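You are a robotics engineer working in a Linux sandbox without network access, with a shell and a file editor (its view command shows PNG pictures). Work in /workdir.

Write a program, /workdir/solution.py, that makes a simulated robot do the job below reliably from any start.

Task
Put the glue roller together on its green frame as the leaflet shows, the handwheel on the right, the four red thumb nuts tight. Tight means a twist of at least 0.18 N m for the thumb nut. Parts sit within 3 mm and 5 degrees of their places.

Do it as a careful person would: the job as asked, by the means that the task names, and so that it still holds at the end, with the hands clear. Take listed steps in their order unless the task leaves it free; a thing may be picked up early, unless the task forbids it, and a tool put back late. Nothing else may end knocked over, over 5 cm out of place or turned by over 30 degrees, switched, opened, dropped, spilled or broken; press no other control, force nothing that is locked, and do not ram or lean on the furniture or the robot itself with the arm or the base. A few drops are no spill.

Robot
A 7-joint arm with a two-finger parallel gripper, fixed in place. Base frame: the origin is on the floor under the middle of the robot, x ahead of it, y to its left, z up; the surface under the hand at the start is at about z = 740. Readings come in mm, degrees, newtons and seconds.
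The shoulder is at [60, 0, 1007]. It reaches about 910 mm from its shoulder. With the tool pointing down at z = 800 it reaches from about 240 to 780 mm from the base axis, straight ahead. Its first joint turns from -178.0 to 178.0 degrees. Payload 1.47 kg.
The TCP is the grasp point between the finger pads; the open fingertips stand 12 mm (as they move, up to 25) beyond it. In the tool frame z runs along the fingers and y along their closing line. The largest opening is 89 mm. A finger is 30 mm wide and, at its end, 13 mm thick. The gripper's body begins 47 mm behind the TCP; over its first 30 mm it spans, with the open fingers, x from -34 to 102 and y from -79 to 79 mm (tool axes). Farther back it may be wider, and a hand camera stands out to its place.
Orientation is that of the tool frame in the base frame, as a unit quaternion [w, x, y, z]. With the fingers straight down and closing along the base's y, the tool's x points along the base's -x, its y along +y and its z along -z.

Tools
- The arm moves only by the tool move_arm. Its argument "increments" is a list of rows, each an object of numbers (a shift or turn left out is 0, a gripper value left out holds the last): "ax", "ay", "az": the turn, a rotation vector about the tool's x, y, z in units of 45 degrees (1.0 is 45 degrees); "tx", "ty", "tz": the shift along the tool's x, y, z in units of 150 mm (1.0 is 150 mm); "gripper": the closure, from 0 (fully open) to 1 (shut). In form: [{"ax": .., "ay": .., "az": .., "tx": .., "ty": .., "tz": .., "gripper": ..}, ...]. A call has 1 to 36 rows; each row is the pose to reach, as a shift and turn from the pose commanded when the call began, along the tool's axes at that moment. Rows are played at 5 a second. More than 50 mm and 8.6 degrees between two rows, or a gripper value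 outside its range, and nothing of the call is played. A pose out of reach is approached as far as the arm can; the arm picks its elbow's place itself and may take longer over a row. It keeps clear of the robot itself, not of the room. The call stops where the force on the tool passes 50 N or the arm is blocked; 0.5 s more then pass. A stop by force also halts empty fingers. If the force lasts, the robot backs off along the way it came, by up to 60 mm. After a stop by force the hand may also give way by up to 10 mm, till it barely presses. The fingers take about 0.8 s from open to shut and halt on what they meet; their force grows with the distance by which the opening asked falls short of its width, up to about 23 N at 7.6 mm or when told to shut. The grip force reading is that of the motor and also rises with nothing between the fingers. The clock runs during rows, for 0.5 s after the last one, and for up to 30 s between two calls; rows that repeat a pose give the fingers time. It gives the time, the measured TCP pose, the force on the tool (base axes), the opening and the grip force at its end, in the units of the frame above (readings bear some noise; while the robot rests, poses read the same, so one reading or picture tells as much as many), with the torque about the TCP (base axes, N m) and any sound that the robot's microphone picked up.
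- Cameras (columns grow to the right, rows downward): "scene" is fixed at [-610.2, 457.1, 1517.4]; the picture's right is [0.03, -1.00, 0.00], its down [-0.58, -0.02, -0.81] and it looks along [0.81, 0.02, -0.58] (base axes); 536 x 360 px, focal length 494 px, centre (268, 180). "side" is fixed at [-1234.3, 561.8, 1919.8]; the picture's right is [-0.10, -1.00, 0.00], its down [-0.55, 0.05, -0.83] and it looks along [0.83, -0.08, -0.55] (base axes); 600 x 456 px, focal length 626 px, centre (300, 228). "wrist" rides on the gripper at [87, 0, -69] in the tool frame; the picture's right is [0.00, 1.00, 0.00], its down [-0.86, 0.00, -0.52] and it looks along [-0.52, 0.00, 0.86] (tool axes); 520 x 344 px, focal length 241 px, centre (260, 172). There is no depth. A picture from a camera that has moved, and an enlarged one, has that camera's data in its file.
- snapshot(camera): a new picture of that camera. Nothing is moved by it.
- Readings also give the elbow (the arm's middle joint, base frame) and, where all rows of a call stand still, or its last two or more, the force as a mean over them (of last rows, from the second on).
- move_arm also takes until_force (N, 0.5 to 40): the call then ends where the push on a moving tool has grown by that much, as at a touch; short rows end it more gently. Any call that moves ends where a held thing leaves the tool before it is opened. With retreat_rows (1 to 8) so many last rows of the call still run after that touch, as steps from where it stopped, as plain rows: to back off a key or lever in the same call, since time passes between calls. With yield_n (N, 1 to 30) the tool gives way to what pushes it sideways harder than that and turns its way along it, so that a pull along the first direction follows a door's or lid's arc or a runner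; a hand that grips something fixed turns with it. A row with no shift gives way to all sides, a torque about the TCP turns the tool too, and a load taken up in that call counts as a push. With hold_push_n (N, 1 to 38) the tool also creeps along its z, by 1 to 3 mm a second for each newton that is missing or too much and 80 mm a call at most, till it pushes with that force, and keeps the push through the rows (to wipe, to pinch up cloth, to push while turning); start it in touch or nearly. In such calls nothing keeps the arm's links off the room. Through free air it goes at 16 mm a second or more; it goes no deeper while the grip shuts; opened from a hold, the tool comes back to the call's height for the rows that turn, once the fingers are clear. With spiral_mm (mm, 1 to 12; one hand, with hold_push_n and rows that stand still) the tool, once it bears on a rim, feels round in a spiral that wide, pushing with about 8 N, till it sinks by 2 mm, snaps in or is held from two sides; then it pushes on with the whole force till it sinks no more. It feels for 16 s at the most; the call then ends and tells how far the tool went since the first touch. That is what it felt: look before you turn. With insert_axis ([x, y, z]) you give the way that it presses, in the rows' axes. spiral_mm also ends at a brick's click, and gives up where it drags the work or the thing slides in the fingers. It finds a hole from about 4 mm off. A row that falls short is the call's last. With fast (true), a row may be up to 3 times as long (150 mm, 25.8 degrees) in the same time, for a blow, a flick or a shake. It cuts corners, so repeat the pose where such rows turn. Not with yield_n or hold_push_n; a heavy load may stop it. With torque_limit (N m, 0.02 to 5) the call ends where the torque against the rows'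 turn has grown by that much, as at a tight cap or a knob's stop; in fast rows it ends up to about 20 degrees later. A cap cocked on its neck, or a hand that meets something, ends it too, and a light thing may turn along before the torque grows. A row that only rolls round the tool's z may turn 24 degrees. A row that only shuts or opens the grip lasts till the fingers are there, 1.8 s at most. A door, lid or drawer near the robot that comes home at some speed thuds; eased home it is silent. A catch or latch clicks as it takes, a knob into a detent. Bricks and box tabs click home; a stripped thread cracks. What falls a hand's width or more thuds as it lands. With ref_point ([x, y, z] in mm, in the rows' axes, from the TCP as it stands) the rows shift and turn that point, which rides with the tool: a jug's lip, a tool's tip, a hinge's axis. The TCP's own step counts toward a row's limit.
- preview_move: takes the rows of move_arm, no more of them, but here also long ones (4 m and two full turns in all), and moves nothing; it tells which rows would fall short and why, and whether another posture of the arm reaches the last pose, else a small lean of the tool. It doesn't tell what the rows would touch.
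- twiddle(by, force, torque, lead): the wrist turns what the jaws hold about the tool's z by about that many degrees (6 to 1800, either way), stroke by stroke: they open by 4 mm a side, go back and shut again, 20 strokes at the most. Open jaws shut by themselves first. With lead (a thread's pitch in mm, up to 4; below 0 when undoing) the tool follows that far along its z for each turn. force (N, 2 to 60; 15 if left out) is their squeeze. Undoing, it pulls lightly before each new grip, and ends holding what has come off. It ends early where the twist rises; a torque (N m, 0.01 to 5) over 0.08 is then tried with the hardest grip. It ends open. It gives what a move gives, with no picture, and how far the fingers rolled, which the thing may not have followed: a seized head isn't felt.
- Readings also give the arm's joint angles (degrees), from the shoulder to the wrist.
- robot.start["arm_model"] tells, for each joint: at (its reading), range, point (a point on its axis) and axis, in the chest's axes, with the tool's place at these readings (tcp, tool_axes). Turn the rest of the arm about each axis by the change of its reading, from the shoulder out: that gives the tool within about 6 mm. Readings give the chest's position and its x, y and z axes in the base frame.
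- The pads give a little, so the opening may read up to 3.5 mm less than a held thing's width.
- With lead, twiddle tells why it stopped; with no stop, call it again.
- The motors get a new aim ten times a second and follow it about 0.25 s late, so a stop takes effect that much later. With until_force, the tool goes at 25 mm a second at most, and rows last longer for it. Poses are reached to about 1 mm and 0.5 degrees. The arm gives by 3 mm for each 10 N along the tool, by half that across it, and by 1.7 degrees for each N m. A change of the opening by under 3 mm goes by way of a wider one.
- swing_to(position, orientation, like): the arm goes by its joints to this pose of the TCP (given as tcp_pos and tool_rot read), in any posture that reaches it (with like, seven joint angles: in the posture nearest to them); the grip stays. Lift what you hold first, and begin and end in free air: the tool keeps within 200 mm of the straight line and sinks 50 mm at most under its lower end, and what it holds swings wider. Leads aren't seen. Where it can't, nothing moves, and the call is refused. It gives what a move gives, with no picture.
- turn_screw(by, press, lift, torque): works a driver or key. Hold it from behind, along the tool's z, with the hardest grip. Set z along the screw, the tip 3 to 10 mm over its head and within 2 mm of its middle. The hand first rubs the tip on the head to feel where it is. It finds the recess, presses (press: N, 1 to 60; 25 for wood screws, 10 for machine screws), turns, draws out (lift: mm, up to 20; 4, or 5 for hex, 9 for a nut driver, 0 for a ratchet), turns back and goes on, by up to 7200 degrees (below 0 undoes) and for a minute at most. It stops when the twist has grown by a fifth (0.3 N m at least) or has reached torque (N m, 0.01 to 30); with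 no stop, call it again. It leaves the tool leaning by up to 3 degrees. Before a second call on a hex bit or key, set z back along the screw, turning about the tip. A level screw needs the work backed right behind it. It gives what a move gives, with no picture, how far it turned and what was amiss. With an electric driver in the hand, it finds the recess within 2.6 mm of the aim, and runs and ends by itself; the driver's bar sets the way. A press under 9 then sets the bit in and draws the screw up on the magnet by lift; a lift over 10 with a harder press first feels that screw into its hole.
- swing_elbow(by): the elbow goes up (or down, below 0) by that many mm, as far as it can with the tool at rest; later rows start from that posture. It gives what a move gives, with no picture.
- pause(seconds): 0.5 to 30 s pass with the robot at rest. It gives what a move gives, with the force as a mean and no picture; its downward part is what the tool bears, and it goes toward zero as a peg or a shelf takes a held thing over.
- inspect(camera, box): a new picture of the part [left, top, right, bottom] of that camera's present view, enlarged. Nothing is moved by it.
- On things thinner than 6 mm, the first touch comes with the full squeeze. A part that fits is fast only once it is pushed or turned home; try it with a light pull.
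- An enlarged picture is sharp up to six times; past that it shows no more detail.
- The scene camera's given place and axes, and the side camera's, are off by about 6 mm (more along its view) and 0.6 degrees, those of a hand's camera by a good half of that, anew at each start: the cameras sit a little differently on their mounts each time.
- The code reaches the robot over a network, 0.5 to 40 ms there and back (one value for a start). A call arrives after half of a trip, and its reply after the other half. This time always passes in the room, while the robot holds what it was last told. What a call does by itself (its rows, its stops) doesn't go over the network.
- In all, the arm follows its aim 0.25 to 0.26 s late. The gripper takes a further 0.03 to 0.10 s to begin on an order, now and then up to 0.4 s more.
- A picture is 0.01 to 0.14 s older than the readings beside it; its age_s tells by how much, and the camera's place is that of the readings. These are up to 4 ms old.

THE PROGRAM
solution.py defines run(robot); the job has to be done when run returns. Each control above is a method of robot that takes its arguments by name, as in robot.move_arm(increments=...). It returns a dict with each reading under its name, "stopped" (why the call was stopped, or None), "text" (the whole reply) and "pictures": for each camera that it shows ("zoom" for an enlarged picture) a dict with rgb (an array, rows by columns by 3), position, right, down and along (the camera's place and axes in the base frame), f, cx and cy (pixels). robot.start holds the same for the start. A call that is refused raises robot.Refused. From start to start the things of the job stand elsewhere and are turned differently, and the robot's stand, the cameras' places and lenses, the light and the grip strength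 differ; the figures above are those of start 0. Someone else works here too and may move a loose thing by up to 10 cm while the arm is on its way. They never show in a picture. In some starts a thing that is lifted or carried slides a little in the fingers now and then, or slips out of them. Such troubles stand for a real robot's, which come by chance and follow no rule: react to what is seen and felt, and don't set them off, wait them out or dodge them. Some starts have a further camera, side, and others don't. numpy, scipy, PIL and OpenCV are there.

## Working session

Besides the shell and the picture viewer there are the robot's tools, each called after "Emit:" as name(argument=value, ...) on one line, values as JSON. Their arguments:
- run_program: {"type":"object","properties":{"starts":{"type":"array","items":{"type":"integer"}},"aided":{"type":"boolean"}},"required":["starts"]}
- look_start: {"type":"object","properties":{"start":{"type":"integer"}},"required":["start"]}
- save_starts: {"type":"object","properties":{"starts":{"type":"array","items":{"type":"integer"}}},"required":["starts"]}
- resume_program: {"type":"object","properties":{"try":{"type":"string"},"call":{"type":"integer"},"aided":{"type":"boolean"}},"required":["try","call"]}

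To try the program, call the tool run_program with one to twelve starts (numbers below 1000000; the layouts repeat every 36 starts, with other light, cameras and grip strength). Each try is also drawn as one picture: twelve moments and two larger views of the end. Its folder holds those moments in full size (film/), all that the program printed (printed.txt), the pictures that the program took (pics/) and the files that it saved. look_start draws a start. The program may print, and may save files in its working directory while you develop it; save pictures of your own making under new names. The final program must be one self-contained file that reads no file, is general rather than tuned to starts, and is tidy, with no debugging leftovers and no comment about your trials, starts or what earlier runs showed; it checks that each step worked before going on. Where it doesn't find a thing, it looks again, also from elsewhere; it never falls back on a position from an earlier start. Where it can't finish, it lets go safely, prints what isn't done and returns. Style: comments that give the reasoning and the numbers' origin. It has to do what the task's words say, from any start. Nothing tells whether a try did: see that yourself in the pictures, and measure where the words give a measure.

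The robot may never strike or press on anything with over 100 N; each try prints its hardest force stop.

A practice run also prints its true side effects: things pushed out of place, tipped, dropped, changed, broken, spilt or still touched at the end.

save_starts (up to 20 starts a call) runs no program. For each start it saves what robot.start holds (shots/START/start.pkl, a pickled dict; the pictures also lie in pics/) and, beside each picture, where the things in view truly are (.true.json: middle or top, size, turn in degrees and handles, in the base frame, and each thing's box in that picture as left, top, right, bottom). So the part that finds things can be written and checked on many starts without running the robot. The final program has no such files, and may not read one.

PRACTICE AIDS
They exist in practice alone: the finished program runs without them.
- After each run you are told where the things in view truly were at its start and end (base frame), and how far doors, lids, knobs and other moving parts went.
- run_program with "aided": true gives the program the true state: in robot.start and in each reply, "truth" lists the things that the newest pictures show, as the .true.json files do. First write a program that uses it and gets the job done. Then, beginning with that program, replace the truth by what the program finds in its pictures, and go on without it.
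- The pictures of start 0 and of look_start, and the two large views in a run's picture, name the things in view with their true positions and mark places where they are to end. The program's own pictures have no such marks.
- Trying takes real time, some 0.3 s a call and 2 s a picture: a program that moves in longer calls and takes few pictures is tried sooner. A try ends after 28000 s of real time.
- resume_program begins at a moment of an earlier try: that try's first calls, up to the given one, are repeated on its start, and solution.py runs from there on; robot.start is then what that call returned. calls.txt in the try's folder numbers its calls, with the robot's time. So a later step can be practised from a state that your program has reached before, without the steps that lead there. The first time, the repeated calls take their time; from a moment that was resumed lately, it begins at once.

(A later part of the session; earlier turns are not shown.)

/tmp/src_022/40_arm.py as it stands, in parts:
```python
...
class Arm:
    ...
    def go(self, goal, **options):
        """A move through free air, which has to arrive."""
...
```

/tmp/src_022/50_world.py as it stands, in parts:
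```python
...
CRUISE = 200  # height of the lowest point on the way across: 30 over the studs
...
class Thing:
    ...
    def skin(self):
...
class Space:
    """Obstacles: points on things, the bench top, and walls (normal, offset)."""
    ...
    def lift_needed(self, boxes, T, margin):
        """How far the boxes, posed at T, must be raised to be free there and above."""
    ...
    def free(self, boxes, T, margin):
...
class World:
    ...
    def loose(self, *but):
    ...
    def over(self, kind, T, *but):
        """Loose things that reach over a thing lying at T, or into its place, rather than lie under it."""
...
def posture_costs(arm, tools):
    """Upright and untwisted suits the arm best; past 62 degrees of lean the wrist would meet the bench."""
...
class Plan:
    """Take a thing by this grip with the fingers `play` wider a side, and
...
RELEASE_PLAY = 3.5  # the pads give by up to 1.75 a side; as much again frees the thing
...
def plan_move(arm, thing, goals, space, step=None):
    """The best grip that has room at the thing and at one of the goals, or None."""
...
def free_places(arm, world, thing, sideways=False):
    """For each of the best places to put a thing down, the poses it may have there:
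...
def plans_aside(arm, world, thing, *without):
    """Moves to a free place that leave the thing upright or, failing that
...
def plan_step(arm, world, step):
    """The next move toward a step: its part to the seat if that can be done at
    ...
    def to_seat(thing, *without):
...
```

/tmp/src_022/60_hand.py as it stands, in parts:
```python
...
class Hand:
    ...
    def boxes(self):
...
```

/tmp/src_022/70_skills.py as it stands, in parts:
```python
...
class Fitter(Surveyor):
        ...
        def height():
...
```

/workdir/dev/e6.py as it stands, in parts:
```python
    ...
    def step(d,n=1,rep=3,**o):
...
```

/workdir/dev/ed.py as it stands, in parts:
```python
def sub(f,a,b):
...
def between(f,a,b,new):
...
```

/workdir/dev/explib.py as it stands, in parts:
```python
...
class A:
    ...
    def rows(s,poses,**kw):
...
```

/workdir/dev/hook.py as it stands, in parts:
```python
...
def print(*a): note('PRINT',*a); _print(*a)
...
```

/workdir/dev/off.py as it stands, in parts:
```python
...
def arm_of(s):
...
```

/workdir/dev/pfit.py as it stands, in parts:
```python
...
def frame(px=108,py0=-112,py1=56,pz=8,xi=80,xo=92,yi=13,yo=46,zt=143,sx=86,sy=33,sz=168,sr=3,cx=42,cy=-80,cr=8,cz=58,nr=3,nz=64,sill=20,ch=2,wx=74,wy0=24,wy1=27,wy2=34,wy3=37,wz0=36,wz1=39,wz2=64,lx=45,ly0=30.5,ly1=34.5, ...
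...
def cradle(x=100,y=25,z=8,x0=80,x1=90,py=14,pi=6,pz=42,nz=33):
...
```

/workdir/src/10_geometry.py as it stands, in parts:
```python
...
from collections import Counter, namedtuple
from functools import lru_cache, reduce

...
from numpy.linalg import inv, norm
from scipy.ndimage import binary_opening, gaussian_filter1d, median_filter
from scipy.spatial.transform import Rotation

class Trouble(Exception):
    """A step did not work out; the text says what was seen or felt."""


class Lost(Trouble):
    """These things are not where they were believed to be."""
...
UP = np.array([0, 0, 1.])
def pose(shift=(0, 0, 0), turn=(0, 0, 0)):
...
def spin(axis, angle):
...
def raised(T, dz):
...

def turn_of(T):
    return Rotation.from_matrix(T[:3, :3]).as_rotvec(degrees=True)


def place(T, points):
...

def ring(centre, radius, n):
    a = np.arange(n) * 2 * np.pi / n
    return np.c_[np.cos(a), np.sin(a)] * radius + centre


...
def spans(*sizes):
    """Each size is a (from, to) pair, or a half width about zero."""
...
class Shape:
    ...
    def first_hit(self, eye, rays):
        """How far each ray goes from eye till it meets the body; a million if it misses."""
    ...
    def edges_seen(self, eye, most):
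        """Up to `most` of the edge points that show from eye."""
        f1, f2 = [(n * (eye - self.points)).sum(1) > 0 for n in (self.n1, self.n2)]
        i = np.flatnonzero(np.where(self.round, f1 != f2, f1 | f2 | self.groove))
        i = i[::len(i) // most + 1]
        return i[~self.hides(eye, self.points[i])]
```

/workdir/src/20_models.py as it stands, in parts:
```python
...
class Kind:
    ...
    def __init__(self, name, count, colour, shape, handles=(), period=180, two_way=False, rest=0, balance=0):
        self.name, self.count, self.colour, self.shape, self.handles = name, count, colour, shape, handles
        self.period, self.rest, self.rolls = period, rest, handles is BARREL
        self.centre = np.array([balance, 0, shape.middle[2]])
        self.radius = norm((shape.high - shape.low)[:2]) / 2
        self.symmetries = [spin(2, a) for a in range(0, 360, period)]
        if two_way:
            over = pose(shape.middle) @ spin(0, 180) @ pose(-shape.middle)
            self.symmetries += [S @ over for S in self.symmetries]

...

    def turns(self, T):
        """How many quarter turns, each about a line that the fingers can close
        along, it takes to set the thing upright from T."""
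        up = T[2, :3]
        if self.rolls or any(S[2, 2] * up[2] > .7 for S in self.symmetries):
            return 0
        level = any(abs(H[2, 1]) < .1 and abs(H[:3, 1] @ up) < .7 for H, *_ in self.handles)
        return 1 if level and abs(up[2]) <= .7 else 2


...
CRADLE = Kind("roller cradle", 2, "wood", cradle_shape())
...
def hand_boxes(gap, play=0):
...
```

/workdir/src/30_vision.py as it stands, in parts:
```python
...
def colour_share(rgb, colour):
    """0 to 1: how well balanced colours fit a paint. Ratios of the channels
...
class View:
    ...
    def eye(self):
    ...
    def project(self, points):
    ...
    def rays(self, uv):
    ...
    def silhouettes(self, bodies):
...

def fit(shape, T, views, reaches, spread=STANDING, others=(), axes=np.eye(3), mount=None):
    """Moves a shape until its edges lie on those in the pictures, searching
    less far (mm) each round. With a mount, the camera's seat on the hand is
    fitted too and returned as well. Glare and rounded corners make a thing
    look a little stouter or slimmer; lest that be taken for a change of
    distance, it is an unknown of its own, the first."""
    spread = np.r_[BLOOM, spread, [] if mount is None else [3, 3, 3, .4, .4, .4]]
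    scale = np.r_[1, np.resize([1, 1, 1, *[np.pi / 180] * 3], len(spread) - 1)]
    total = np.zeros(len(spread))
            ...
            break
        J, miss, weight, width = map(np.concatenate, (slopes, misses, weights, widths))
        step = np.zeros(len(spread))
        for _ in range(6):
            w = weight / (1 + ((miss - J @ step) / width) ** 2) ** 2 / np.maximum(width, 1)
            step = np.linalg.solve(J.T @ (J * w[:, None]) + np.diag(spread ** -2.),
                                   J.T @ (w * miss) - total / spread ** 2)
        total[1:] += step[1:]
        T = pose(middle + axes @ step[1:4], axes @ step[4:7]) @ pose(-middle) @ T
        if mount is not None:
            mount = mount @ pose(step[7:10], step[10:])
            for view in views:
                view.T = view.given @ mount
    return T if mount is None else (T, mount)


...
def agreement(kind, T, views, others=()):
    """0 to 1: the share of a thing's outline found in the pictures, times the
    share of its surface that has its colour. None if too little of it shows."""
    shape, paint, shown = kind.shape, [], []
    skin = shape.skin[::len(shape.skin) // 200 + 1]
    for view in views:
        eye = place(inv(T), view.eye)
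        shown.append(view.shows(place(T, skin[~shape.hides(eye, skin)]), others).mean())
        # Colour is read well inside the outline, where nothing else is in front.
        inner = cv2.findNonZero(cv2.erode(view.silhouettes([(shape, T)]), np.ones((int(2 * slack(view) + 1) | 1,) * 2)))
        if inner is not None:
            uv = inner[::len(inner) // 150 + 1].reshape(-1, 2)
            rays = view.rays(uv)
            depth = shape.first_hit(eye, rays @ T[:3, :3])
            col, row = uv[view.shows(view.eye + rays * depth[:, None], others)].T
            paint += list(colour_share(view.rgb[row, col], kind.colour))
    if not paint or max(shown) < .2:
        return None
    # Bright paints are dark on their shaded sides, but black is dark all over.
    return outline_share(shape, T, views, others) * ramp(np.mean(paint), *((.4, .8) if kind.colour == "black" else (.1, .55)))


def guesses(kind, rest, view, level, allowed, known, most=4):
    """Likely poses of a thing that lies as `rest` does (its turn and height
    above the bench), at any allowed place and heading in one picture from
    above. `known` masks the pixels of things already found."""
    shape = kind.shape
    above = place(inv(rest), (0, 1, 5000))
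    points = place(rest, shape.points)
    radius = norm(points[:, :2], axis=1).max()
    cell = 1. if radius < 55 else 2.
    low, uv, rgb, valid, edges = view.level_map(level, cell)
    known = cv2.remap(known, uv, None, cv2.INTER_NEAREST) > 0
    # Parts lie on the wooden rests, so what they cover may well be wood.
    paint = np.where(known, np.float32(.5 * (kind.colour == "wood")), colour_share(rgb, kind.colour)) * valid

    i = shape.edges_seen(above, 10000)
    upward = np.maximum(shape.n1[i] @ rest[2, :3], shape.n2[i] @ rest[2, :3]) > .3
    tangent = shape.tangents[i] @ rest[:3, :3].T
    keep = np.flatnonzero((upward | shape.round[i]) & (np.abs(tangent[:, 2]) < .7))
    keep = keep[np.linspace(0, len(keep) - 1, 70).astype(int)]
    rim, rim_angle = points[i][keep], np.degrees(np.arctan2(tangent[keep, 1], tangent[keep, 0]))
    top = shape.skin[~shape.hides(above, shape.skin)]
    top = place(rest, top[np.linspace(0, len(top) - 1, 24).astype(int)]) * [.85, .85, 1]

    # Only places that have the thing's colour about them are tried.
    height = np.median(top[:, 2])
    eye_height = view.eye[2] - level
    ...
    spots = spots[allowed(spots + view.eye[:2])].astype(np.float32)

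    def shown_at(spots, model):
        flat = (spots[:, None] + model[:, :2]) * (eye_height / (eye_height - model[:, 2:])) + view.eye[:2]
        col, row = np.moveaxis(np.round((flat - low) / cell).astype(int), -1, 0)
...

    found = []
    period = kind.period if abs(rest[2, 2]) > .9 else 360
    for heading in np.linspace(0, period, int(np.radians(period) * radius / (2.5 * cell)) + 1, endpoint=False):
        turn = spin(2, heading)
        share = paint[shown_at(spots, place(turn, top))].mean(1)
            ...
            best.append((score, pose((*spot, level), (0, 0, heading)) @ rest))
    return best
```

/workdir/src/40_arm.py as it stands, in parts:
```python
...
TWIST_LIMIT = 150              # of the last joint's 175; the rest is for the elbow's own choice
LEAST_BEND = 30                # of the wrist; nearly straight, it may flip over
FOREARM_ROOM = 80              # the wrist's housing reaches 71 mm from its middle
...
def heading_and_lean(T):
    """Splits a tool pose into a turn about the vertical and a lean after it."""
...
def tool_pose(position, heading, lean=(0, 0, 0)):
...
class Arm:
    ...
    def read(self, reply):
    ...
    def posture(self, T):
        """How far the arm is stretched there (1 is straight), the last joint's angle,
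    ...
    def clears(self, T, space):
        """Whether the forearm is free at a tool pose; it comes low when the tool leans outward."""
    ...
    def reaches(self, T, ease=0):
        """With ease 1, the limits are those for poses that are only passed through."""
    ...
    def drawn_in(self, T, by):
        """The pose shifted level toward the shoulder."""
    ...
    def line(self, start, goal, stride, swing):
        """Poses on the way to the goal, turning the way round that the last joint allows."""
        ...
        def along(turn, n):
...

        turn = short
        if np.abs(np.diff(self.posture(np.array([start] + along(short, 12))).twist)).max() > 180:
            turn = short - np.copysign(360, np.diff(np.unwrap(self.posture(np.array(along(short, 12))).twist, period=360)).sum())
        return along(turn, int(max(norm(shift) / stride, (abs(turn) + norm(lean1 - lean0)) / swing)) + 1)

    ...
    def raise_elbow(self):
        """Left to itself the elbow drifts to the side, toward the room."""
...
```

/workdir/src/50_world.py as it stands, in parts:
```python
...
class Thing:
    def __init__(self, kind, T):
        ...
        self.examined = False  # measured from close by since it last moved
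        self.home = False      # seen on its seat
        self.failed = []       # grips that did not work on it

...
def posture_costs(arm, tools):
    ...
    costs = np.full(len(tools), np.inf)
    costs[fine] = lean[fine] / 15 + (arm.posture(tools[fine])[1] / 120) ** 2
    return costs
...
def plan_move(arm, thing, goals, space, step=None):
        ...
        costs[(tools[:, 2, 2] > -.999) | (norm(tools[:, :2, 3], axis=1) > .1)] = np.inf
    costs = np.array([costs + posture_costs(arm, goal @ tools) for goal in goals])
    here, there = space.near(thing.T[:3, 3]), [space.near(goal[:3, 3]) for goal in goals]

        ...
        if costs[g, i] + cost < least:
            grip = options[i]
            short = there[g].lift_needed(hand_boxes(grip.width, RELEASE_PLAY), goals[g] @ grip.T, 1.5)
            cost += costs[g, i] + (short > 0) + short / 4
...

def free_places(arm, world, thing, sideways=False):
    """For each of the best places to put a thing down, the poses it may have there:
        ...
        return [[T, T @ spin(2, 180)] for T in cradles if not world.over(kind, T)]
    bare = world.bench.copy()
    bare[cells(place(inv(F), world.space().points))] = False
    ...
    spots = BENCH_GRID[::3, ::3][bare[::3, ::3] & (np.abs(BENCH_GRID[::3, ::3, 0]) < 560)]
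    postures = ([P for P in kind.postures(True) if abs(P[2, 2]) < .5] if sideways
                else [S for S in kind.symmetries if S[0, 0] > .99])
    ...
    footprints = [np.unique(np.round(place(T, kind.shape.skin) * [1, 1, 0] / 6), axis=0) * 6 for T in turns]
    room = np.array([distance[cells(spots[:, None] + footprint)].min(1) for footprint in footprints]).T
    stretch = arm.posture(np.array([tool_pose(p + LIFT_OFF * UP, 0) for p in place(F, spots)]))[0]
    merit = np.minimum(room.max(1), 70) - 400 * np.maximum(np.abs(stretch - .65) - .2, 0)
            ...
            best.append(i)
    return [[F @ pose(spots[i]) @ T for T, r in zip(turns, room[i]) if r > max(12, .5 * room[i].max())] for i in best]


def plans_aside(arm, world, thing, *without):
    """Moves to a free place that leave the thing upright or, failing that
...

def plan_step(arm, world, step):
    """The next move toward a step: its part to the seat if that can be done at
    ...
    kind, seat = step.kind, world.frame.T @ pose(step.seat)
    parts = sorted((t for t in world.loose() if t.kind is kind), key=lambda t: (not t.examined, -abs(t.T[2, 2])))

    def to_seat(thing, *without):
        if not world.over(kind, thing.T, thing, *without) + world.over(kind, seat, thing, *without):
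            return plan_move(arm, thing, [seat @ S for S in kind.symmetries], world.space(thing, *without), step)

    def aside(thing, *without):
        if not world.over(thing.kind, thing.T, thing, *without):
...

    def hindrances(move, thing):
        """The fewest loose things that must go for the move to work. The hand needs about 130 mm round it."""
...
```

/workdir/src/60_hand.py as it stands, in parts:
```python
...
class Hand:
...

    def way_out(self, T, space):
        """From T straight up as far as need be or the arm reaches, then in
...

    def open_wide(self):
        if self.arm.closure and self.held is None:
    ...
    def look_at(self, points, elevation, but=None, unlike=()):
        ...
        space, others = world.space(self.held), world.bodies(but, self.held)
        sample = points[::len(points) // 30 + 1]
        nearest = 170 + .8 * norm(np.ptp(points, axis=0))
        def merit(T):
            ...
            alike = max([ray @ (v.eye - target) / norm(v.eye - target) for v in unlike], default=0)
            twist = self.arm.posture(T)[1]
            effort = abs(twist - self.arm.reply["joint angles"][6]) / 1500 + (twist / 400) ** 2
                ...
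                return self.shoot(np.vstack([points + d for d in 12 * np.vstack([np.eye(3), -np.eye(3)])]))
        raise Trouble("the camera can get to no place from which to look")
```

```bash
cd /workdir && cat dev/hook.py dev/off.py dev/ed.py dev/L dev/ptest.py; ls runs | tail -30; ls runs/022_start83 | head -20; du -sh runs; df -h /workdir | tail -1
```

```text
import pickle,time
np.set_printoptions(suppress=True,precision=2,linewidth=200)
KINDS={k.name:k for k in PARTS}
def true_pose(t):
    k=KINDS[t['name']]; return pose(t['centre'],(0,0,t['yaw']))@pose(-k.shape.middle)
WOODEN_RESTS=[CRADLE,REST_UNDER[WIPER],REST_UNDER[BRIDGE],FEED_REST]
def true_world(truth,F):
    W=World(Thing(FRAME,F))
    for t in truth:
        if t['name'] in KINDS: W.things.append(Thing(KINDS[t['name']],true_pose(t)))
    for k,p in zip([0,0,1,2,3],[(-280,-80),(-280,5),(0,120),(360,100),(400,-45)]): W.things.append(Thing(WOODEN_RESTS[k],F@pose((*p,0))))
    W.clutter=place(F,[(x,158+z*.305,z) for x in range(-575,-140,5) for z in range(0,295,5)])
    W.walls=[(F[:3,1],F[:3,1]@F[:3,3]+295),(F[:3,0],F[:3,0]@F[:3,3]+726)]
    W.top=np.array([[-620,640],[-160,270.]])
    return W
def frame_of(truth):
    w=[t for t in truth if t['name']=='orange wiper bar'][0]
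    return pose([*w['centre'][:2],740],(0,0,w['yaw']))@pose((0,-120,0))
NPIC=[0]
def keep(view,items,name,others=()):
    im=np.ascontiguousarray(np.clip(view.rgb/view.balance,0,255).astype('uint8'))
    for sh,T in items:
        P=place(T,sh.points[sh.edges_seen(place(inv(T),view.eye),900)]); P=P[view.shows(P,others)]
        for q in view.project(P): cv2.circle(im,(int(round(q[0]*8)),int(round(q[1]*8))),5,(255,0,255),-1,cv2.LINE_AA,3)
    cv2.imwrite(f'v{NPIC[0]:03d}_{name}.jpg',im[...,::-1]); note('#v',NPIC[0]); NPIC[0]+=1
def d6(T): return np.r_[T[:3,3],turn_of(T)].round(1).tolist()
def note(*a): print('  ',*[round(float(x),2) if isinstance(x,(float,np.floating)) else x for x in a])
_go=Arm.go
def _go2(self,goal,**o):
    a=self.aim.copy()
    try: return _go(self,goal,**o)
    except Trouble as e:
        note('GO FAILED',str(e),'from',a[:3,3],heading_and_lean(a),'to',goal[:3,3],heading_and_lean(goal),'posture',self.posture(goal),'at',self.at[:3,3],heading_and_lean(self.at),self.reply['joint angles'],self.force,self.gap); raise
Arm.go=_go2

_read=Arm.read; STAT=dict(aside=0,swings=0,back=0)
def _read2(self,reply):
    r=_read(self,reply)
    if hasattr(self,'span'):
        STAT['aside']=max(STAT['aside'],round(self.elbow_aside())); STAT['back']=max(STAT['back'],round(float(self.posture(self.at)[2])))
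        t=reply.get('text','')
        for l in t.split('\n'):
            if any(w in l.lower() for w in ('sound','heard','thud','crack','click')) and not l.startswith('truth'): note('SOUND',l[:150])
        if reply.get('stopped') and 'as much as was asked' not in reply['stopped'] and 'push' not in reply['stopped'] and 'touch' not in reply['stopped'] and 'twist' not in reply['stopped']: note('STOP',reply['stopped'][:170],'gap',self.gap,self.at[:3,3])
    return r
Arm.read=_read2
_re=Arm.raise_elbow
def _re2(self):
    a=self.elbow_aside(); _re(self)
    if a>70: STAT['swings']+=1; note('elbow',a,'->',self.elbow_aside())
Arm.raise_elbow=_re2
_survey=Surveyor.survey
def _survey2(self):
    _survey(self); note('found',len(self.world.things),'lacks',[k.name for k in PARTS if self.world.lacks(k)],d6(self.mount))
Surveyor.survey=_survey2
_find=Surveyor.find
def _find2(self,kinds,near):
    old=list(self.world.things); _find(self,kinds,near)
    note('FIND',[k.name for k in kinds],'->',[(t.kind.name,d6(inv(self.world.frame.T)@t.T),round(t.match,2)) for t in self.world.things if t not in old])
Surveyor.find=_find2
_run=run
LOG=[]
def note(*a):
    s=' '.join(str(round(float(x),2) if isinstance(x,(float,np.floating)) else x) for x in a); LOG.append(s)
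    with open('log.txt','a') as f: f.write(s+'\n')
_print=print
def print(*a): note('PRINT',*a); _print(*a)

import io,os
ALLK={k.name:k for k in PARTS+[FRAME]+WOODEN_RESTS}
def dump_state(job,path):
    W=job.world; th=lambda t:{**t.__dict__,'kind':t.kind.name}
    pickle.dump(dict(frame=th(W.frame),things=[th(t) for t in W.things],world={k:v for k,v in W.__dict__.items() if k not in('frame','things')},
        job={k:v for k,v in job.__dict__.items() if k in('mount','balance','uncovered')},arm={k:v for k,v in job.arm.__dict__.items() if k not in('robot','reply')}),open(path,'wb'))
def load_state(job,path):
    S=pickle.load(open(path,'rb'))
    def th(d):
        t=Thing(ALLK[d['kind']],d['T']); t.__dict__.update({**d,'kind':t.kind}); return t
    job.world=World(th(S['frame'])); job.world.things=[th(d) for d in S['things']]; job.world.__dict__.update(S['world']); job.__dict__.update(S['job']); job.arm.__dict__.update(S['arm'])
class Timed:
    def __init__(s,r): s.r=r; s.t=Counter(); s.n=Counter(); s.start=r.start; s.Refused=r.Refused
    def __getattr__(s,k):
        def f(**a):
            t=time.time()
            try: return getattr(s.r,k)(**a)
            finally: s.t[k]+=time.time()-t; s.n[k]+=1
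        return f
_do=Job.do; SKIP=[0]
def _do2(self,step):
    i=STEPS.index(step)
    if i<SKIP[0]: return
    dump_state(self,f'state{i}.pkl'); note('checkpoint',i,'call',sum(self.robot.n.values()),'real',round(time.time()-T0)); return _do(self,step)
Job.do=_do2
T0=time.time()
def run(robot):
    robot=Timed(robot)
    if 'RESUME' in globals():
        path,SKIP[0],start=RESUME; robot.start={**pickle.load(open(f'/workdir/shots/{start%36}/start.pkl','rb')),**{k:v for k,v in robot.start.items() if k!='pictures'}}
        Surveyor.survey=lambda self:load_state(self,f'/workdir/{path}/state{SKIP[0]}.pkl')
    try: _run(robot)
    finally: _print(STAT,round(time.time()-T0),{k:(robot.n[k],round(v)) for k,v in robot.t.items()})
import sys,glob,pickle,time; sys.path.insert(0,'/workdir/dev')
from mont import mont
for f in sorted(glob.glob('/workdir/src/*.py')): exec(compile(open(f).read(),f,'exec'))
np.set_printoptions(suppress=True,precision=2,linewidth=170)
KINDS={k.name:k for k in [BRASS,TROUGH,STEEL,FEED,WIPER,SPACER,RUBBER,BLACK,BRIDGE,NUT]}
allT=pickle.load(open('/workdir/dev/allT.pkl','rb'))
def true_pose(t):
    k=KINDS[t['name']]; return pose(t['centre'],(0,0,t['yaw']))@pose(-k.shape.middle)
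def overlay(view,items,scale=1.5,others=(),raw=False):
    im=cv2.resize(np.clip(view.rgb/view.balance,0,255).astype('uint8'),None,fx=scale,fy=scale,interpolation=cv2.INTER_CUBIC)
    for sh,T in items:
        P=place(T,sh.points[sh.edges_seen(place(inv(T),view.eye),900)]); P=P[view.shows(P,others)]
        for q in (view.project(P)+.5)*scale-.5: cv2.circle(im,(int(round(q[0]*8)),int(round(q[1]*8))),5,(255,0,255),-1,cv2.LINE_AA,3)
    return im
def mkview(p,mount=np.eye(4)): return View(p,mount,(fingers_shape(round(p['gap'])),p['at']))
WOODEN_RESTS=[CRADLE,REST_UNDER[WIPER],REST_UNDER[BRIDGE],FEED_REST]
def true_world(truth,F):
    W=World(Thing(FRAME,F))
    for t in truth:
        if t['name'] in KINDS: W.things.append(Thing(KINDS[t['name']],true_pose(t)))
    for k,p in zip([0,0,1,2,3],[(-280,-80),(-280,5),(0,120),(360,100),(400,-45)]): W.things.append(Thing(WOODEN_RESTS[k],F@pose((*p,0))))
    W.clutter=place(F,[(x,158+z*.305,z) for x in range(-575,-140,5) for z in range(0,295,5)])
    W.walls=[(F[:3,1],F[:3,1]@F[:3,3]+295),(F[:3,0],F[:3,0]@F[:3,3]+726)]
    W.top=np.array([[-620,620],[-160,270.]]); W.leaflet[(BENCH_GRID[0,:,0]>-575)&(BENCH_GRID[0,:,0]<-140)]=158
    W.bench=W.on_top(place(F,BENCH_GRID.reshape(-1,3))).reshape(W.bench.shape); W.bench[cells(place(inv(F),W.space().points))]=False
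    return W
def frame_of(truth):
    w=[t for t in truth if t['name']=='orange wiper bar'][0]
    return pose([*w['centre'][:2],740],(0,0,w['yaw']))@pose((0,-120,0))
def load_scan(d):
    F,top,walls,clutter,vs=pickle.load(open(d+'/scan.pkl','rb')); views=[]
    for x in vs:
        v=View.__new__(View); v.__dict__.update(x); v.rgb=(x['rgb']*v.balance).astype(np.float32); v.fingers=[(fingers_shape(89),x['fingers'])]; v.maps={}; views.append(v)
    W=World(Thing(FRAME,F)); W.top,W.walls,W.clutter=top,walls,clutter
    h=Surveyor.__new__(Surveyor); h.world=W; h.map_bench(views); h.map_leaflet()
    return W,views
import json
from PIL import Image
ALLK={k.name:k for k in PARTS+[FRAME]+WOODEN_RESTS}
def load_world(path):
    S=pickle.load(open(path,'rb'))
    def th(d):
        t=Thing(ALLK[d['kind']],d['T']); t.__dict__.update({**d,'kind':t.kind}); return t
    W=World(th(S['frame'])); W.things=[th(d) for d in S['things']]; W.__dict__.update(S['world']); return W,S
_small={}
def raw_of(d,n):
    sm=lambda f:cv2.resize(cv2.imread(f),(52,34),interpolation=cv2.INTER_AREA).astype(float)
    if d not in _small: pics=sorted(glob.glob(d+'/pics/*zoom.png')); _small[d]=pics,np.array([sm(f) for f in pics])
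    pics,small=_small[d]; return pics[np.abs(small-sm(glob.glob(f'{d}/v{int(n):03d}*')[0])).mean((1,2,3)).argmin()]
def view_of(f,mount,gap=89):
    j=json.load(open(f[:-3]+'json')); j['rgb']=np.array(Image.open(f).convert('RGB')); v=View(j,mount)
    return v
def arm_of(s):
    class R: start=pickle.load(open(f'/workdir/shots/{s%36}/start.pkl','rb'))
    return Arm(R)
def d6(T): return np.r_[T[:3,3],turn_of(T)].round(1)
def sub(f,a,b):
    f='/workdir/'+f; s=open(f).read(); assert s.count(a)==1,(f,a,s.count(a)); open(f,'w').write(s.replace(a,b))
def between(f,a,b,new):
    f='/workdir/'+f; s=open(f).read(); assert s.count(a)==1,(f,a,s.count(a)); i=s.index(a); j=s.index(b,i+1) if b else len(s); open(f,'w').write(s[:i]+new+s[j:])
#!/bin/bash
grep -v '^#v\|^home \|^elbow\|^homed\|^checkpoint\|^STOP stopped in row .*left the tool' /workdir/runs/$1/log.txt | sed 's/np.float64//g; s/; the commanded pose is now the measured one//; s/the arm was stopped: stopped in //; s/ bearing block//g; s/array//g; s/  */ /g; s/\(\.[0-9][0-9]\)[0-9]*/\1/g' | cut -c1-${2:-200}
exec(open('/workdir/dev/off.py').read())
class R: pass
for s in eval(sys.argv[1]):
    r=R(); r.start=pickle.load(open(f'shots/{s}/start.pkl','rb')); arm=Arm(r)
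    F=frame_of(allT[s]); W=true_world(allT[s],F); out=[]; t0=time.time()
    W.leaflet[(BENCH_GRID[0,:,0]>-575)&(BENCH_GRID[0,:,0]<-140)]=158; W.top=np.array([[-620,620],[-160,270.]])
    for t in W.loose():
        if t.kind is FEED and t.T[2,3]>742: t.T[2,3]=757.5
    for st in STEPS:
        if not [t for t in W.loose() if t.kind is st.kind]: continue
        for k in range(5):
            t=time.time()
            try: p,final=plan_step(arm,W,st)
            except Trouble as e:
                th=[t for t in W.loose() if t.kind is st.kind][0]; out.append(f'FAIL {st.kind.name[:5]} at {place(inv(F),th.middle)[:2].round()}'); th.T=F@pose(st.seat); th.home=True; break
            th=p.thing; T=th.T@p.grip.T; T2=p.goal@p.grip.T
            if not final or p.cost>30 or len(sys.argv)>2: out.append(f"{st.kind.name[:5]}:{'seat' if final else 'park '+th.kind.name[:5]} {place(inv(F),th.middle)[:2].round().astype(int)}->{place(inv(F),p.goal[:3,3])[:2].round().astype(int)} c{p.cost:.0f} p{p.play} w{p.grip.width:.0f} l{np.degrees(np.arccos(min(1,-T[2,2]))):.0f} {time.time()-t:.0f}s")
            th.T=p.goal; th.aside=True
            if final: th.home=True; break
        else: out.append('LOOP')
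    print(s,f'{time.time()-t0:.0f}s',' | '.join(out),flush=True)
016_start1
017_start16
017_start6
018_start16
019_start38
019_start44
019_start47
019_start52
019_start58
019_start61
019_start68
019_start71
020_start42
020_start52
021_start42
021_start43
021_start52
021_start66
022_start101
022_start107
022_start52
022_start66
022_start74
022_start79
022_start83
022_start87
022_start92
022_start94
022_start96
022_start98
calls.txt
film
film.png
log.txt
pics
printed.txt
solution.py
state0.pkl
state1.pkl
state10.pkl
state11.pkl
state12.pkl
state13.pkl
state14.pkl
state15.pkl
state16.pkl
state2.pkl
state3.pkl
state4.pkl
state5.pkl
1.3G	runs
/dev/vda        252G  2.7G   79G   4% /
```

```bash
cd /workdir
grep -h -B4 "slipped" runs/02[012]*/log.txt | grep -v '^#v\|^last look\|^elbow' | sed 's/np.float64//g; s/; the commanded pose is now the measured one//' | grep "STOP\|slipped" | cut -c1-170
cat > /tmp/t1.py <<'E'
exec(open('/workdir/dev/off.py').read())
for s in (0,5,16,26):
    a=arm_of(s); print(np.round(a.posture(a.at),2), a.reply['joint angles'])
a=arm_of(0)
rng=np.random.default_rng(0); bad=0;n=0
for _ in range(3000):
    A,B=[tool_pose((rng.uniform(350,650),rng.uniform(-500,500),rng.uniform(800,1100)),rng.uniform(-180,180),(0,rng.uniform(-20,30),0)) for _ in 'ab']
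    if a.reaches(A) and a.reaches(B):
        p=a.posture(np.array([A]+a.line(A,B,30,8))); n+=1; bad+=np.abs(np.diff(p.twist)).max()>180
print(n,bad)
E
python3 /tmp/t1.py
```

```text
STOP stopped in row 15: the held thing left the tool gap 0.0 [624.9 373.3 812. ]
PRINT brass bearing block: the brass bearing block slipped out of the fingers
STOP stopped in row 9: the held thing left the tool gap 0.2 [339.1 265.3 808.9]
PRINT orange wiper bar: the orange wiper bar slipped out of the fingers
[   0.68 -114.1    33.55   92.15] [65.6, -19.2, 0.3, 117.2, 0.1, 82.1, -114.2]
[   0.85 -143.15  -65.37  103.21] [34.5, 1.3, 2.3, 87.4, -0.1, 91.4, -143.1]
[   0.81 -139.31  -39.53   99.95] [40.3, -4.1, 0.4, 95.6, 0.0, 88.5, -139.3]
[   0.73 -145.63   62.07  105.37] [55.9, -25.1, -15.3, 109.2, -6.5, 95.1, -138.6]
1657 310
```

```bash
cd /workdir && cat > /tmp/e1.py <<'E'
exec(open('dev/ed.py').read())
between('src/40_arm.py','        turn = short\n','        return along(turn, int(','''        def wraps(turn):
            return np.abs(np.diff(self.posture(np.array([start] + along(turn, 12))).twist)).max() > 180

        turn = next((t for t in (short, short - 360, short + 360) if not wraps(t)), short)
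''')
sub('src/40_arm.py','LEAST_BEND = 30                # of the wrist; nearly straight, it may flip over','LEAST_BEND = 35                # of the wrist, whose joint reads 11 less; nearly straight, it may flip over')
E
python3 /tmp/e1.py; python3 /tmp/t1.py | tail -1
for f in runs/02[012]*/log.txt; do grep -H -A1 "left the tool" $f | grep -v '^--' | tr '\n' ' ' | sed 's/runs\/\([0-9]*_start[0-9]*\)\/log.txt:STOP[^[]*\(\[[^]]*\]\) runs[^ ]*-PRINT \([^:]*\): the \([a-z]* [a-z]*\)[^r]*/\n\1 \2 \4 /g' | cut -c1-70 | grep start; done; grep -c "slipped" runs/02[012]*/printed.txt
```

```text
1616 0
runs/021_start42/log.txt:STOP stopped in row 3: the held thing left th
runs/021_start52/log.txt:STOP stopped in row 9: the held thing left th
021_start66 [624.9 373.3 812. ] brass bearing rs runs/021_start66/log.
021_start66 [339.1 265.3 808.9] orange wiper r slipped out of the fing
runs/022_start52/log.txt:STOP stopped in row 10: the held thing left t
runs/022_start66/log.txt:STOP stopped in row 16: the held thing left t
runs/022_start74/log.txt:STOP stopped in row 8: the held thing left th
runs/022_start79/log.txt:STOP stopped in row 8: the held thing left th
runs/022_start83/log.txt:STOP stopped in row 6: the held thing left th
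runs/022_start92/log.txt:STOP stopped in row 9: the held thing left th
runs/022_start94/log.txt:STOP stopped in row 1: the held thing left th
runs/022_start96/log.txt:STOP stopped in row 9: the held thing left th
runs/020_start42/printed.txt:0
runs/020_start52/printed.txt:0
runs/021_start42/printed.txt:0
runs/021_start43/printed.txt:0
runs/021_start52/printed.txt:0
runs/021_start66/printed.txt:2
runs/022_start101/printed.txt:0
runs/022_start107/printed.txt:0
runs/022_start52/printed.txt:0
runs/022_start66/printed.txt:0
runs/022_start74/printed.txt:0
runs/022_start79/printed.txt:0
runs/022_start83/printed.txt:0
runs/022_start87/printed.txt:0
runs/022_start92/printed.txt:0
runs/022_start94/printed.txt:0
runs/022_start96/printed.txt:0
runs/022_start98/printed.txt:0
```

```bash
cd /workdir && for s in 52 66 74 79 83 92 94 96; do grep -A2 "left the tool" runs/022_start$s/log.txt | grep -v '^--\|^#v\|^elbow' | sed 's/np.float64//g; s/STOP stopped in //; s/the held thing left the tool//; s/; the commanded pose is now the measured one//; s/the arm was stopped: stopped in//; s/  */ /g' | cut -c1-130 | sed "s/^/$s /"; done
```

```text
52 row 10: gap 0.0 [329.7 419.2 870.9]
52 GO FAILED row 10: from [330.27 419.88 937.38] ((-89.99498954740125), array([-0.02, -0.09, 0. ])) to [330.31 418.91 845.44] ((-89.9
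52 PRINT feed table: row 10: 
52 SOUND heard: thud, thud
66 row 16: gap 0.0 [481.3 206.4 888.9]
66 GO FAILED row 16: from [593.23 88.66 862.46] ((195.02129005705737), array([-0.02, 29.96, -0. ])) to [285.15 404.45 937.16] ((44.96
66 PRINT brass bearing block: row 16: 
74 row 8: gap 0.3 [ 703.1 -109.5 863.8]
74 GO FAILED row 8: from [ 703.1 -108.8 808.42] ((196.0488956963189), array([ 0.03, -0.03, 0. ])) to [ 703. -108.78 863.33] ((195.986
74 PRINT brass bearing block: row 8: 
74 FIND ['brass bearing block'] -> [('brass bearing block', [249.0, 112.8, -0.0, 0.0, 0.0, 168.0], (0.65))]
74 examined brass bearing block [10.1, -0.6, 9.8, -127.2, 0.2, 127.2] 0.89 9 [239.3, 115.5, 9.7, 9.6, 89.6, -9.6]
74 row 9: gap 0.0 [ 554.8 -390.6 857.2]
74 GO FAILED row 9: from [ 555.16 -390.89 801.97] ((240.2166779246274), array([ -0.02, -29.98, 0. ])) to [ 555.17 -390.83 856.88] ((2
74 PRINT brass bearing block: row 9: 
74 FIND ['brass bearing block'] -> [('brass bearing block', [486.6, -40.8, -0.0, 0.0, 0.0, 150.3], (0.83))]
74 examined brass bearing block [-0.0, 0.2, 20.0, -180.0, -0.2, -0.0] 0.9 9 [486.6, -41.0, 19.9, -46.0, -174.0, 0.0]
79 row 8: gap 0.0 [546.8 310.8 815.4]
79 GO FAILED row 8: from [543.64 310.12 855.64] ((195.00102141303623), array([ 0.02, 20.05, 0. ])) to [546.96 311.18 814.82] ((194.97
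79 PRINT brass bearing block: row 8: 
79 FIND ['brass bearing block'] -> [('brass bearing block', [148.1, 0.6, 0.0, 0.0, -0.0, 70.8], (0.75))]
79 examined brass bearing block [-10.2, -9.7, 9.8, 4.1, 89.9, -4.1] 0.95 9 [153.9, -12.2, 9.8, -50.9, 79.2, 50.9]
83 row 6: gap 0.1 [582.5 367.1 983.6]
83 GO FAILED row 6: from [640.26 349.23 982.8 ] ((203.25233695178702), array([-0.03, 29.99, -0. ])) to [464.15 397.97 982.85] ((-45.0
83 PRINT black bearing block: row 6: 
83 FIND ['black bearing block'] -> [('black bearing block', [185.7, 10.8, 0.1, -0.0, 0.0, 110.7], (0.67))]
83 examined black bearing block [12.4, 5.5, 9.7, 126.2, 2.3, -126.2] 0.84 9 [176.2, 20.5, 9.8, 52.2, 78.5, -52.2]
92 row 9: gap 0.0 [ 17.4 520.6 882.1]
92 GO FAILED row 9: from [ 16.44 521.07 824.8 ] ((-44.86397919195183), array([ 0.02, -0.05, -0. ])) to [ 16.21 521.24 879.82] ((-44.8
92 PRINT steel glue roller: row 9: 
94 row 1: gap 0.0 [487.6 449.6 987.3]
94 GO FAILED row 1: from [486.48 449.44 987.07] ((120.11567481102193), array([-0.02, 30.02, 0. ])) to [485.93 449.42 986.97] ((120.13
94 PRINT brass bearing block: row 1: 
94 FIND ['brass bearing block'] -> [('brass bearing block', [-543.3, -9.0, 16.8, 52.8, 90.3, 90.3], (0.72))]
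94 examined brass bearing block [-0.4, 0.1, 19.6, -0.0, 179.6, 0.0] 0.94 9 [520.5, -96.5, 17.0, 29.2, -110.7, -110.7]
94 row 9: gap 0.2 [462.9 493.9 863.8]
94 GO FAILED row 9: from [461.82 494.23 808. ] ((-60.75741188134637), array([-0.04, 30.01, 0. ])) to [461.92 494.19 863.15] ((-60.729
94 PRINT brass bearing block: row 9: 
94 FIND ['brass bearing block'] -> [('brass bearing block', [-539.7, -16.1, -0.1, -0.0, -0.0, 123.1], (0.85))]
94 examined brass bearing block [0.1, 0.7, -0.0, -0.0, 0.0, 0.3] 0.86 9 [-540.3, -16.3, -0.1, -0.0, -0.0, 123.4]
96 row 9: gap 0.2 [ 36.4 503.6 882.6]
96 GO FAILED row 9: from [ 36. 503.42 827.41] ((134.8924538660593), array([-0.04, -9.99, 0. ])) to [ 35.97 503.37 882.48] ((134.87203
96 PRINT steel glue roller: row 9: 
```

```bash
cd /workdir && cat > /tmp/e2.py <<'E'
exec(open('dev/ed.py').read())
# ---- geometry
sub('src/10_geometry.py','from scipy.ndimage import binary_opening, gaussian_filter1d, median_filter','from scipy.ndimage import binary_opening, gaussian_filter, gaussian_filter1d, maximum_filter, median_filter')
sub('src/10_geometry.py','from functools import lru_cache, reduce','from functools import cached_property, lru_cache, reduce')
sub('src/10_geometry.py','''class Trouble(Exception):
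    """A step did not work out; the text says what was seen or felt."""
''','''class Failure(Exception):
    """The job can't go on; the text says what was seen or felt."""


class Trouble(Failure):
    """Something did not work out, but another try may."""
''')
sub('src/10_geometry.py','''def turn_of(T):''','''def about(point, turn):
    return pose(point) @ turn @ pose(-np.asarray(point))


def turn_of(T):''')
sub('src/10_geometry.py','''def ring(centre''','''def some(rows, n):
    """At most n of the rows, evenly spread."""
    return rows[::len(rows) // n + 1]


def ring(centre''')
sub('src/10_geometry.py','''        i = np.flatnonzero(np.where(self.round, f1 != f2, f1 | f2 | self.groove))
        i = i[::len(i) // most + 1]
''','''        i = some(np.flatnonzero(np.where(self.round, f1 != f2, f1 | f2 | self.groove)), most)
''')
# ---- models
between('src/20_models.py','            over = pose(shape.middle)','    def turns(self','''            self.symmetries += [S @ about(shape.middle, spin(0, 180)) for S in self.symmetries]

    @cached_property
    def sides(self):
        """The thing's poses as it lies on the bench with each of its sides down."""
        flats = [spin(2, 15)] if self.period == 30 else [np.eye(4)]  # a nut lies on a flat
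        turns = ((0, 0, 0), (180, 0, 0), (90, 0, 0), (-90, 0, 0), (0, 90, 0), (0, -90, 0))[:1 if self.rolls else 6]
        found = []
        for R in (pose(turn=turn) @ flat @ S for turn in turns for flat in flats for S in self.symmetries):
            if all(norm(R[2, :3] - T[2, :3]) > .3 for T in found):
                x, y, _ = place(R, self.shape.middle)
                found.append(pose((-x, -y, -self.lowest(R))) @ R)
        return found

    def lowest(self, T):
        return place(T, self.shape.skin)[:, 2].min()

    def squared(self, T):
        """The pose turned by the least to lie flat on a side, with its lowest point kept."""
        if self.rolls:
            T = T @ spin(0, np.degrees(np.arctan2(-T[2, 1], T[2, 2])))
        up = T[:3, :3] @ max((side[2, :3] for side in self.sides), key=lambda up: up @ T[2, :3])
        flat = about(place(T, self.shape.middle), pose(turn=Rotation.align_vectors(UP, up)[0].as_rotvec(degrees=True))) @ T
        return raised(flat, self.lowest(T) - self.lowest(flat))

''')
sub('src/20_models.py','''        flats = [spin(2, 15)] if self.period == 30 else [np.eye(4)]  # a nut lies on a flat
''','''        flat = spin(2, 15 * (self.period == 30))  # a nut lies on a flat, not on a corner
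''')
sub('src/20_models.py','for turn in turns for flat in flats for S','for turn in turns for S')
# ---- vision
sub('src/30_vision.py','''        T = pose(middle + axes @ step[1:4], axes @ step[4:7]) @ pose(-middle) @ T
        if mount is not None:
            mount = mount @ pose(step[7:10], step[10:])
            for view in views:
                view.T = view.given @ mount
''','''        T = about(middle, pose(axes @ step[1:4], axes @ step[4:7])) @ T
        if mount is not None:
            mount = mount @ pose(step[7:10], step[10:])
            remount(views, mount)
''')
sub('src/30_vision.py','''def fit(shape, T, views''','''def remount(views, mount):
    for view in views:
        view.T = view.given @ mount


def fit(shape, T, views''')
sub('src/30_vision.py','skin = shape.skin[::len(shape.skin) // 200 + 1]','skin = some(shape.skin, 200)')
sub('src/30_vision.py','uv = inner[::len(inner) // 150 + 1].reshape(-1, 2)','uv = some(inner, 150).reshape(-1, 2)')
between('src/30_vision.py','def guesses(kind','    points = place(rest','''def guesses(kind, view, level, allowed, known, most=4):
    """Likely poses of a thing that stands as it is laid out, at any allowed place and
    heading in one picture from above. `known` masks the pixels of things already found."""
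    shape, rest, above = kind.shape, pose((0, 0, kind.rest)), np.array([0, 1, 5000.])
''')
sub('src/30_vision.py','''    upward = np.maximum(shape.n1[i] @ rest[2, :3], shape.n2[i] @ rest[2, :3]) > .3
    tangent = shape.tangents[i] @ rest[:3, :3].T
''','''    upward, tangent = np.maximum(shape.n1[i, 2], shape.n2[i, 2]) > .3, shape.tangents[i]
''')
sub('src/30_vision.py','''    period = kind.period if abs(rest[2, 2]) > .9 else 360
    for heading in np.linspace(0, period, int(np.radians(period) * radius / (2.5 * cell)) + 1, endpoint=False):
''','''    headings = int(np.radians(kind.period) * radius / (2.5 * cell)) + 1
    for heading in np.linspace(0, kind.period, headings, endpoint=False):
''')
s=open('src/30_vision.py').read().rstrip('\n')+'''


class Traces:
    """Where pictures show a kind's colour that no known thing accounts for.
    This finds a thing that has fallen, however and on whatever it lies."""

    def __init__(self, kind, views, others, level):
        self.kind, self.level, self.maps = kind, level, []
        for view in views:
            paint = 2 * colour_share(cv2.GaussianBlur(view.rgb, (0, 0), 1), kind.colour) - 1
            depth, alike = np.full(paint.shape, 1e6, np.float32), np.zeros(paint.shape, np.uint8)
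            for shape, T in view.fingers + others:
                row, col = np.nonzero(view.silhouettes([(shape, T)]))
                if len(row):
                    hit = np.concatenate([shape.first_hit(place(inv(T), view.eye), rays @ T[:3, :3]) for rays in
                                          np.array_split(view.rays(np.c_[col, row]), len(row) // 5000 + 1)])
                    depth[row, col] = np.minimum(depth[row, col], hit)
                    alike[row, col] |= bool(paint[row, col].mean() > -.3)
            alike = cv2.dilate(alike, np.ones((7, 7))) > 0
            self.maps.append((view, np.where(alike, np.minimum(paint, 0), paint), depth))

    def at(self, points):
        """For each point, from -1 (the pictures show something else) through 0 (hidden) to 1."""
        total, count = np.zeros(points.shape[:-1]), np.ones(points.shape[:-1])
        for view, paint, depth in self.maps:
            uv = view.project(points).round().astype(int)
            inside = np.clip(uv, 0, view.size - 1)
            col, row = np.moveaxis(inside, -1, 0)
            shown = (uv == inside).all(-1) & (norm(points - view.eye, axis=-1) < depth[row, col] + 1)
            total += shown * paint[row, col]
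            count += shown
        return np.where(points[..., 2] < self.level - 1, -1, total / count)

    def poses(self, spot, most, tries=400):
        """Distinct poses near the spot that lie well within the traces: many
        random ones, each improved by ever smaller random steps."""
        kind, rng = self.kind, np.random.default_rng(0)
        points = rng.permutation(kind.shape.skin)[:90] - kind.shape.middle
        turns, spots = Rotation.random(tries, rng).as_matrix(), spot + rng.normal(0, 8, (tries, 3))
        scores = np.full(tries, -1.)
        for size in np.geomspace(1, .08, 120):
            new_turns = Rotation.from_rotvec(rng.normal(0, .3 * size, (tries, 3))).as_matrix() @ turns
            new_spots = spots + rng.normal(0, (3 + kind.radius / 8) * size, (tries, 3))
            new = self.at(points @ new_turns.transpose(0, 2, 1) + new_spots[:, None]).mean(1)
            better = new > scores
            turns[better], spots[better], scores[better] = new_turns[better], new_spots[better], new[better]
        found = []
        for i in np.argsort(-scores):
            T = pose(spots[i], Rotation.from_matrix(turns[i]).as_rotvec(degrees=True)) @ pose(-kind.shape.middle)
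            if kind.rolls:
                T = T @ spin(0, np.degrees(np.arctan2(-T[2, 1], T[2, 2])))
            corners = [place(T @ S, kind.shape.corners) for S in kind.symmetries]
            if len(found) < most and all(norm(corners - place(P, kind.shape.corners), axis=2).mean(1).min() > 6 for P in found):
                found.append(T)
        return found


'''
open('src/30_vision.py','w').write(s)
# ---- world
f='src/50_world.py'
sub(f,'''        self.home = False      # seen on its seat
''','''        self.strayed = False   # found again after it went missing, so it may lie any way up
        self.home = False      # seen on its seat
''')
sub(f,'arm.posture(tools[fine])[1]','arm.posture(tools[fine]).twist')
sub(f,'''    costs = np.array([costs + posture_costs(arm, goal @ tools) for goal in goals])
''','''    usable = np.flatnonzero(np.isfinite(costs))
    options = [options[i] for i in usable]
    costs = np.array([costs[usable] + posture_costs(arm, goal @ tools[usable]) for goal in goals])
''')
between(f,'            grip = options[i]\n            short','    return best\n','''            grip, boxes = options[i], hand_boxes(options[i].width, RELEASE_PLAY)
            short, snug = [there[g].lift_needed(boxes, goals[g] @ grip.T, margin) for margin in (1.5, 4)]
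            cost += costs[g, i] + (short > 0) + short / 4 + 3 * (snug > short + 4)
            if short <= fall and cost < least and arm.clears(raised(goals[g], short) @ grip.T, space):
                best, least = Plan(thing, grip, play, goals[g], cost), cost
''')
between(f,'def free_places(','    bare = world.bench.copy()','''def free_places(arm, world, thing, turns):
    """For each of the best places to put a thing down, the poses it may have there, so
    many turns from upright: on bare bench, with room round it and within easy reach.
    A roller needs a cradle."""
    kind, F = thing.kind, world.frame.T
    postures = [side for side in kind.sides if kind.turns(side) == turns]
    if not postures:
        return []
    if kind.rolls:
        cradles = [raised(t.T, kind.rest) for t in world.things if t.kind is CRADLE]
        return [[T, T @ spin(2, 180)] for T in cradles if not world.over(kind, T)]
''')
between(f,'    postures = ([P for P in kind.postures(True)','    room = np.array','''    poses = [spin(2, heading) @ side for side in postures for heading in range(0, 360, 30)]
    footprints = [np.unique(np.round(place(T, kind.shape.skin) * [1, 1, 0] / 6), axis=0) * 6 for T in poses]
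''')
sub(f,'for p in place(F, spots)]))[0]','for p in place(F, spots)])).stretch')
sub(f,'for T, r in zip(turns, room[i])','for T, r in zip(poses, room[i])')
between(f,'def plans_aside(','def plan_step(','''def plans_aside(arm, world, thing, turns, without=()):
    """Moves that leave the thing in a free place, so many turns from upright:
    the best one to each place, then the next best."""
    space, places = world.space(thing, *without), free_places(arm, world, thing, turns)
    for _ in range(2):
        for goals in places:
            plan = plan_move(arm, thing, goals, space) if goals else None
            goals[:] = [goal for goal in goals if plan and goal is not plan.goal]
            if plan:
                yield plan


''')
between(f,'    parts = sorted((t for t in world.loose()','\n    def to_seat','''    parts = sorted((t for t in world.loose() if t.kind is kind), key=lambda t: (not t.examined, kind.turns(t.T)))
''')
between(f,'    def aside(thing','    def hindrances','''    def moves(thing, most_turns, without):
        """To free places, the more upright ones first. One move makes one turn at most."""
        if not world.over(thing.kind, thing.T, thing, *without):
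            for turns in range(max(thing.kind.turns(thing.T) - 1, 0), most_turns + 1):
                yield from plans_aside(arm, world, thing, turns, without)

    def aside(thing, *without):
        return next(moves(thing, thing.kind.turns(thing.T), without), None)

    def for_fresh_grip(thing, *without):
        """A move that leaves the part a turn more upright, or where the next move gets on."""
        turns = kind.turns(thing.T)
        for plan in moves(thing, turns, without):
            after = Thing(kind, plan.goal)
            if turns == 0:
                gets_on = to_seat(after, thing, *without)
            else:
                gets_on = kind.turns(plan.goal) < turns or any(moves(after, turns - 1, (thing, *without)))
            if gets_on:
                return plan

''')
# ---- hand
f='src/60_hand.py'
between(f,'    def way_out(self','    def open_wide','''    def aloft(self, T):
        """The pose raised, if need be, till the hand and its load are at cruising height."""
        lowest = place(T, self.boxes()[:, [0, 1, 2], Space.CORNERS].reshape(-1, 3))[:, 2].min()
        return raised(T, max(self.world.level + CRUISE - lowest, 0))

    def way_out(self, T, space):
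        """From T straight up as far as need be or the arm reaches, then in
        toward the robot until there is room to turn at cruising height."""
        arm, top = self.arm, self.aloft(T)
        up = raised(T, max([z for z in np.linspace(0, (top - T)[2, 3], 20) if arm.reaches(raised(T, z))], default=0))
        turning = np.array([spans(125, 125, (self.world.level + CRUISE - top[2, 3], 300))])
        for _ in range(20):
            if arm.posture(top).stretch < .97 and space.free(turning, pose(top[:3, 3]), 5):
                break
            top = arm.drawn_in(top, 15)
        return [up, top]

    def way_across(self, start, end):
        """A leaning hand swings its wrist about as it turns, which may overstretch the
        arm or straighten the wrist. Then it crosses nearer the robot, or more upright."""
        arm = self.arm

        def eased(T, inward, share):
            heading, lean = heading_and_lean(T)
            T = self.aloft(tool_pose(T[:3, 3], heading, share * lean))
            return arm.drawn_in(T, inward * (arm.posture(T).stretch > .7))

        ways = []
        for inward, share in sorted(itertools.product(range(0, 200, 20), (1, .5, 0)), key=lambda p: p[0] - 150 * p[1]):
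            way = [start, eased(start, inward, share), eased(end, inward, share), end]
            path = [T for a, b in zip(way, way[1:]) for T in arm.line(a, b, 30, 8)]
            ways.append((np.count_nonzero(~arm.reaches(np.array(path), ease=1)), way[1:3]))
            if not ways[-1][0]:
                break
        return min(ways, key=lambda way: way[0])[1]

    def travel(self, goal):
        """To a pose that is free from above: directly if the way is clear, else over the top."""
        arm, space = self.arm, self.world.space(self.held)
        route = []
        if not all(arm.reaches(T, ease=1) and space.free(self.boxes(), T, 10) for T in arm.line(arm.aim, goal, 15, 8)):
            out, back = self.way_out(arm.aim, space), self.way_out(goal, space)[::-1]
            route = out + self.way_across(out[-1], back[0]) + back
        for T in route + [goal]:
            if norm((T - arm.aim)[:3, 3]) > 1.5 or norm(turn_of(inv(T) @ arm.aim)) > 1:
                arm.go(T)
                if T[2, 3] > self.world.level + CRUISE:
                    arm.raise_elbow()

''')
sub(f,'sample = points[::len(points) // 30 + 1]','sample = some(points, 30)')
sub(f,'self.arm.posture(T)[1]','self.arm.posture(T).twist')
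sub(f,'''        raise Trouble("the camera can get to no place from which to look")''','''        raise Lost([but], "the camera can get to no place from which to look")

''')
E
python3 /tmp/e2.py; grep -h "^examined" runs/022*/log.txt | sed 's/np.float64//g' | python3 -c "
import sys,re,collections
d=collections.defaultdict(list)
for l in sys.stdin:
    m=re.match(r'examined (.*?) \[.*?\] ([\d.]+) (\d+)',l); d[m[1]].append(float(m[2]))
for k,v in d.items(): print(k,sorted(v)[:8],len(v),sorted(v)[len(v)//2])"
```

```text
brass bearing block [0.83, 0.83, 0.83, 0.84, 0.84, 0.84, 0.85, 0.85] 49 0.92
glue trough [0.77, 0.79, 0.81, 0.81, 0.82, 0.83, 0.83, 0.83] 16 0.83
steel glue roller [0.1, 0.31, 0.32, 0.35, 0.37, 0.45, 0.8, 0.85] 17 0.86
feed table [0.05, 0.84, 0.84, 0.92, 0.93, 0.94, 0.94, 0.95] 10 0.94
orange wiper bar [0.96, 0.97, 0.97, 0.98] 4 0.97
white spacer block [0.9, 0.9, 0.9, 0.92, 0.93, 0.93, 0.93, 0.93] 9 0.93
rubber roller [0.95, 0.97, 0.97, 0.98] 4 0.97
black bearing block [0.84, 0.85, 0.88, 0.89, 0.89, 0.9, 0.9, 0.91] 14 0.91
bridge bar [0.91, 0.96, 0.96, 0.97, 0.98, 0.98, 1.0, 1.0] 8 0.98
thumb nut [0.0, 0.87, 0.91, 0.92, 0.92, 0.95, 0.95, 0.95] 24 0.97
```

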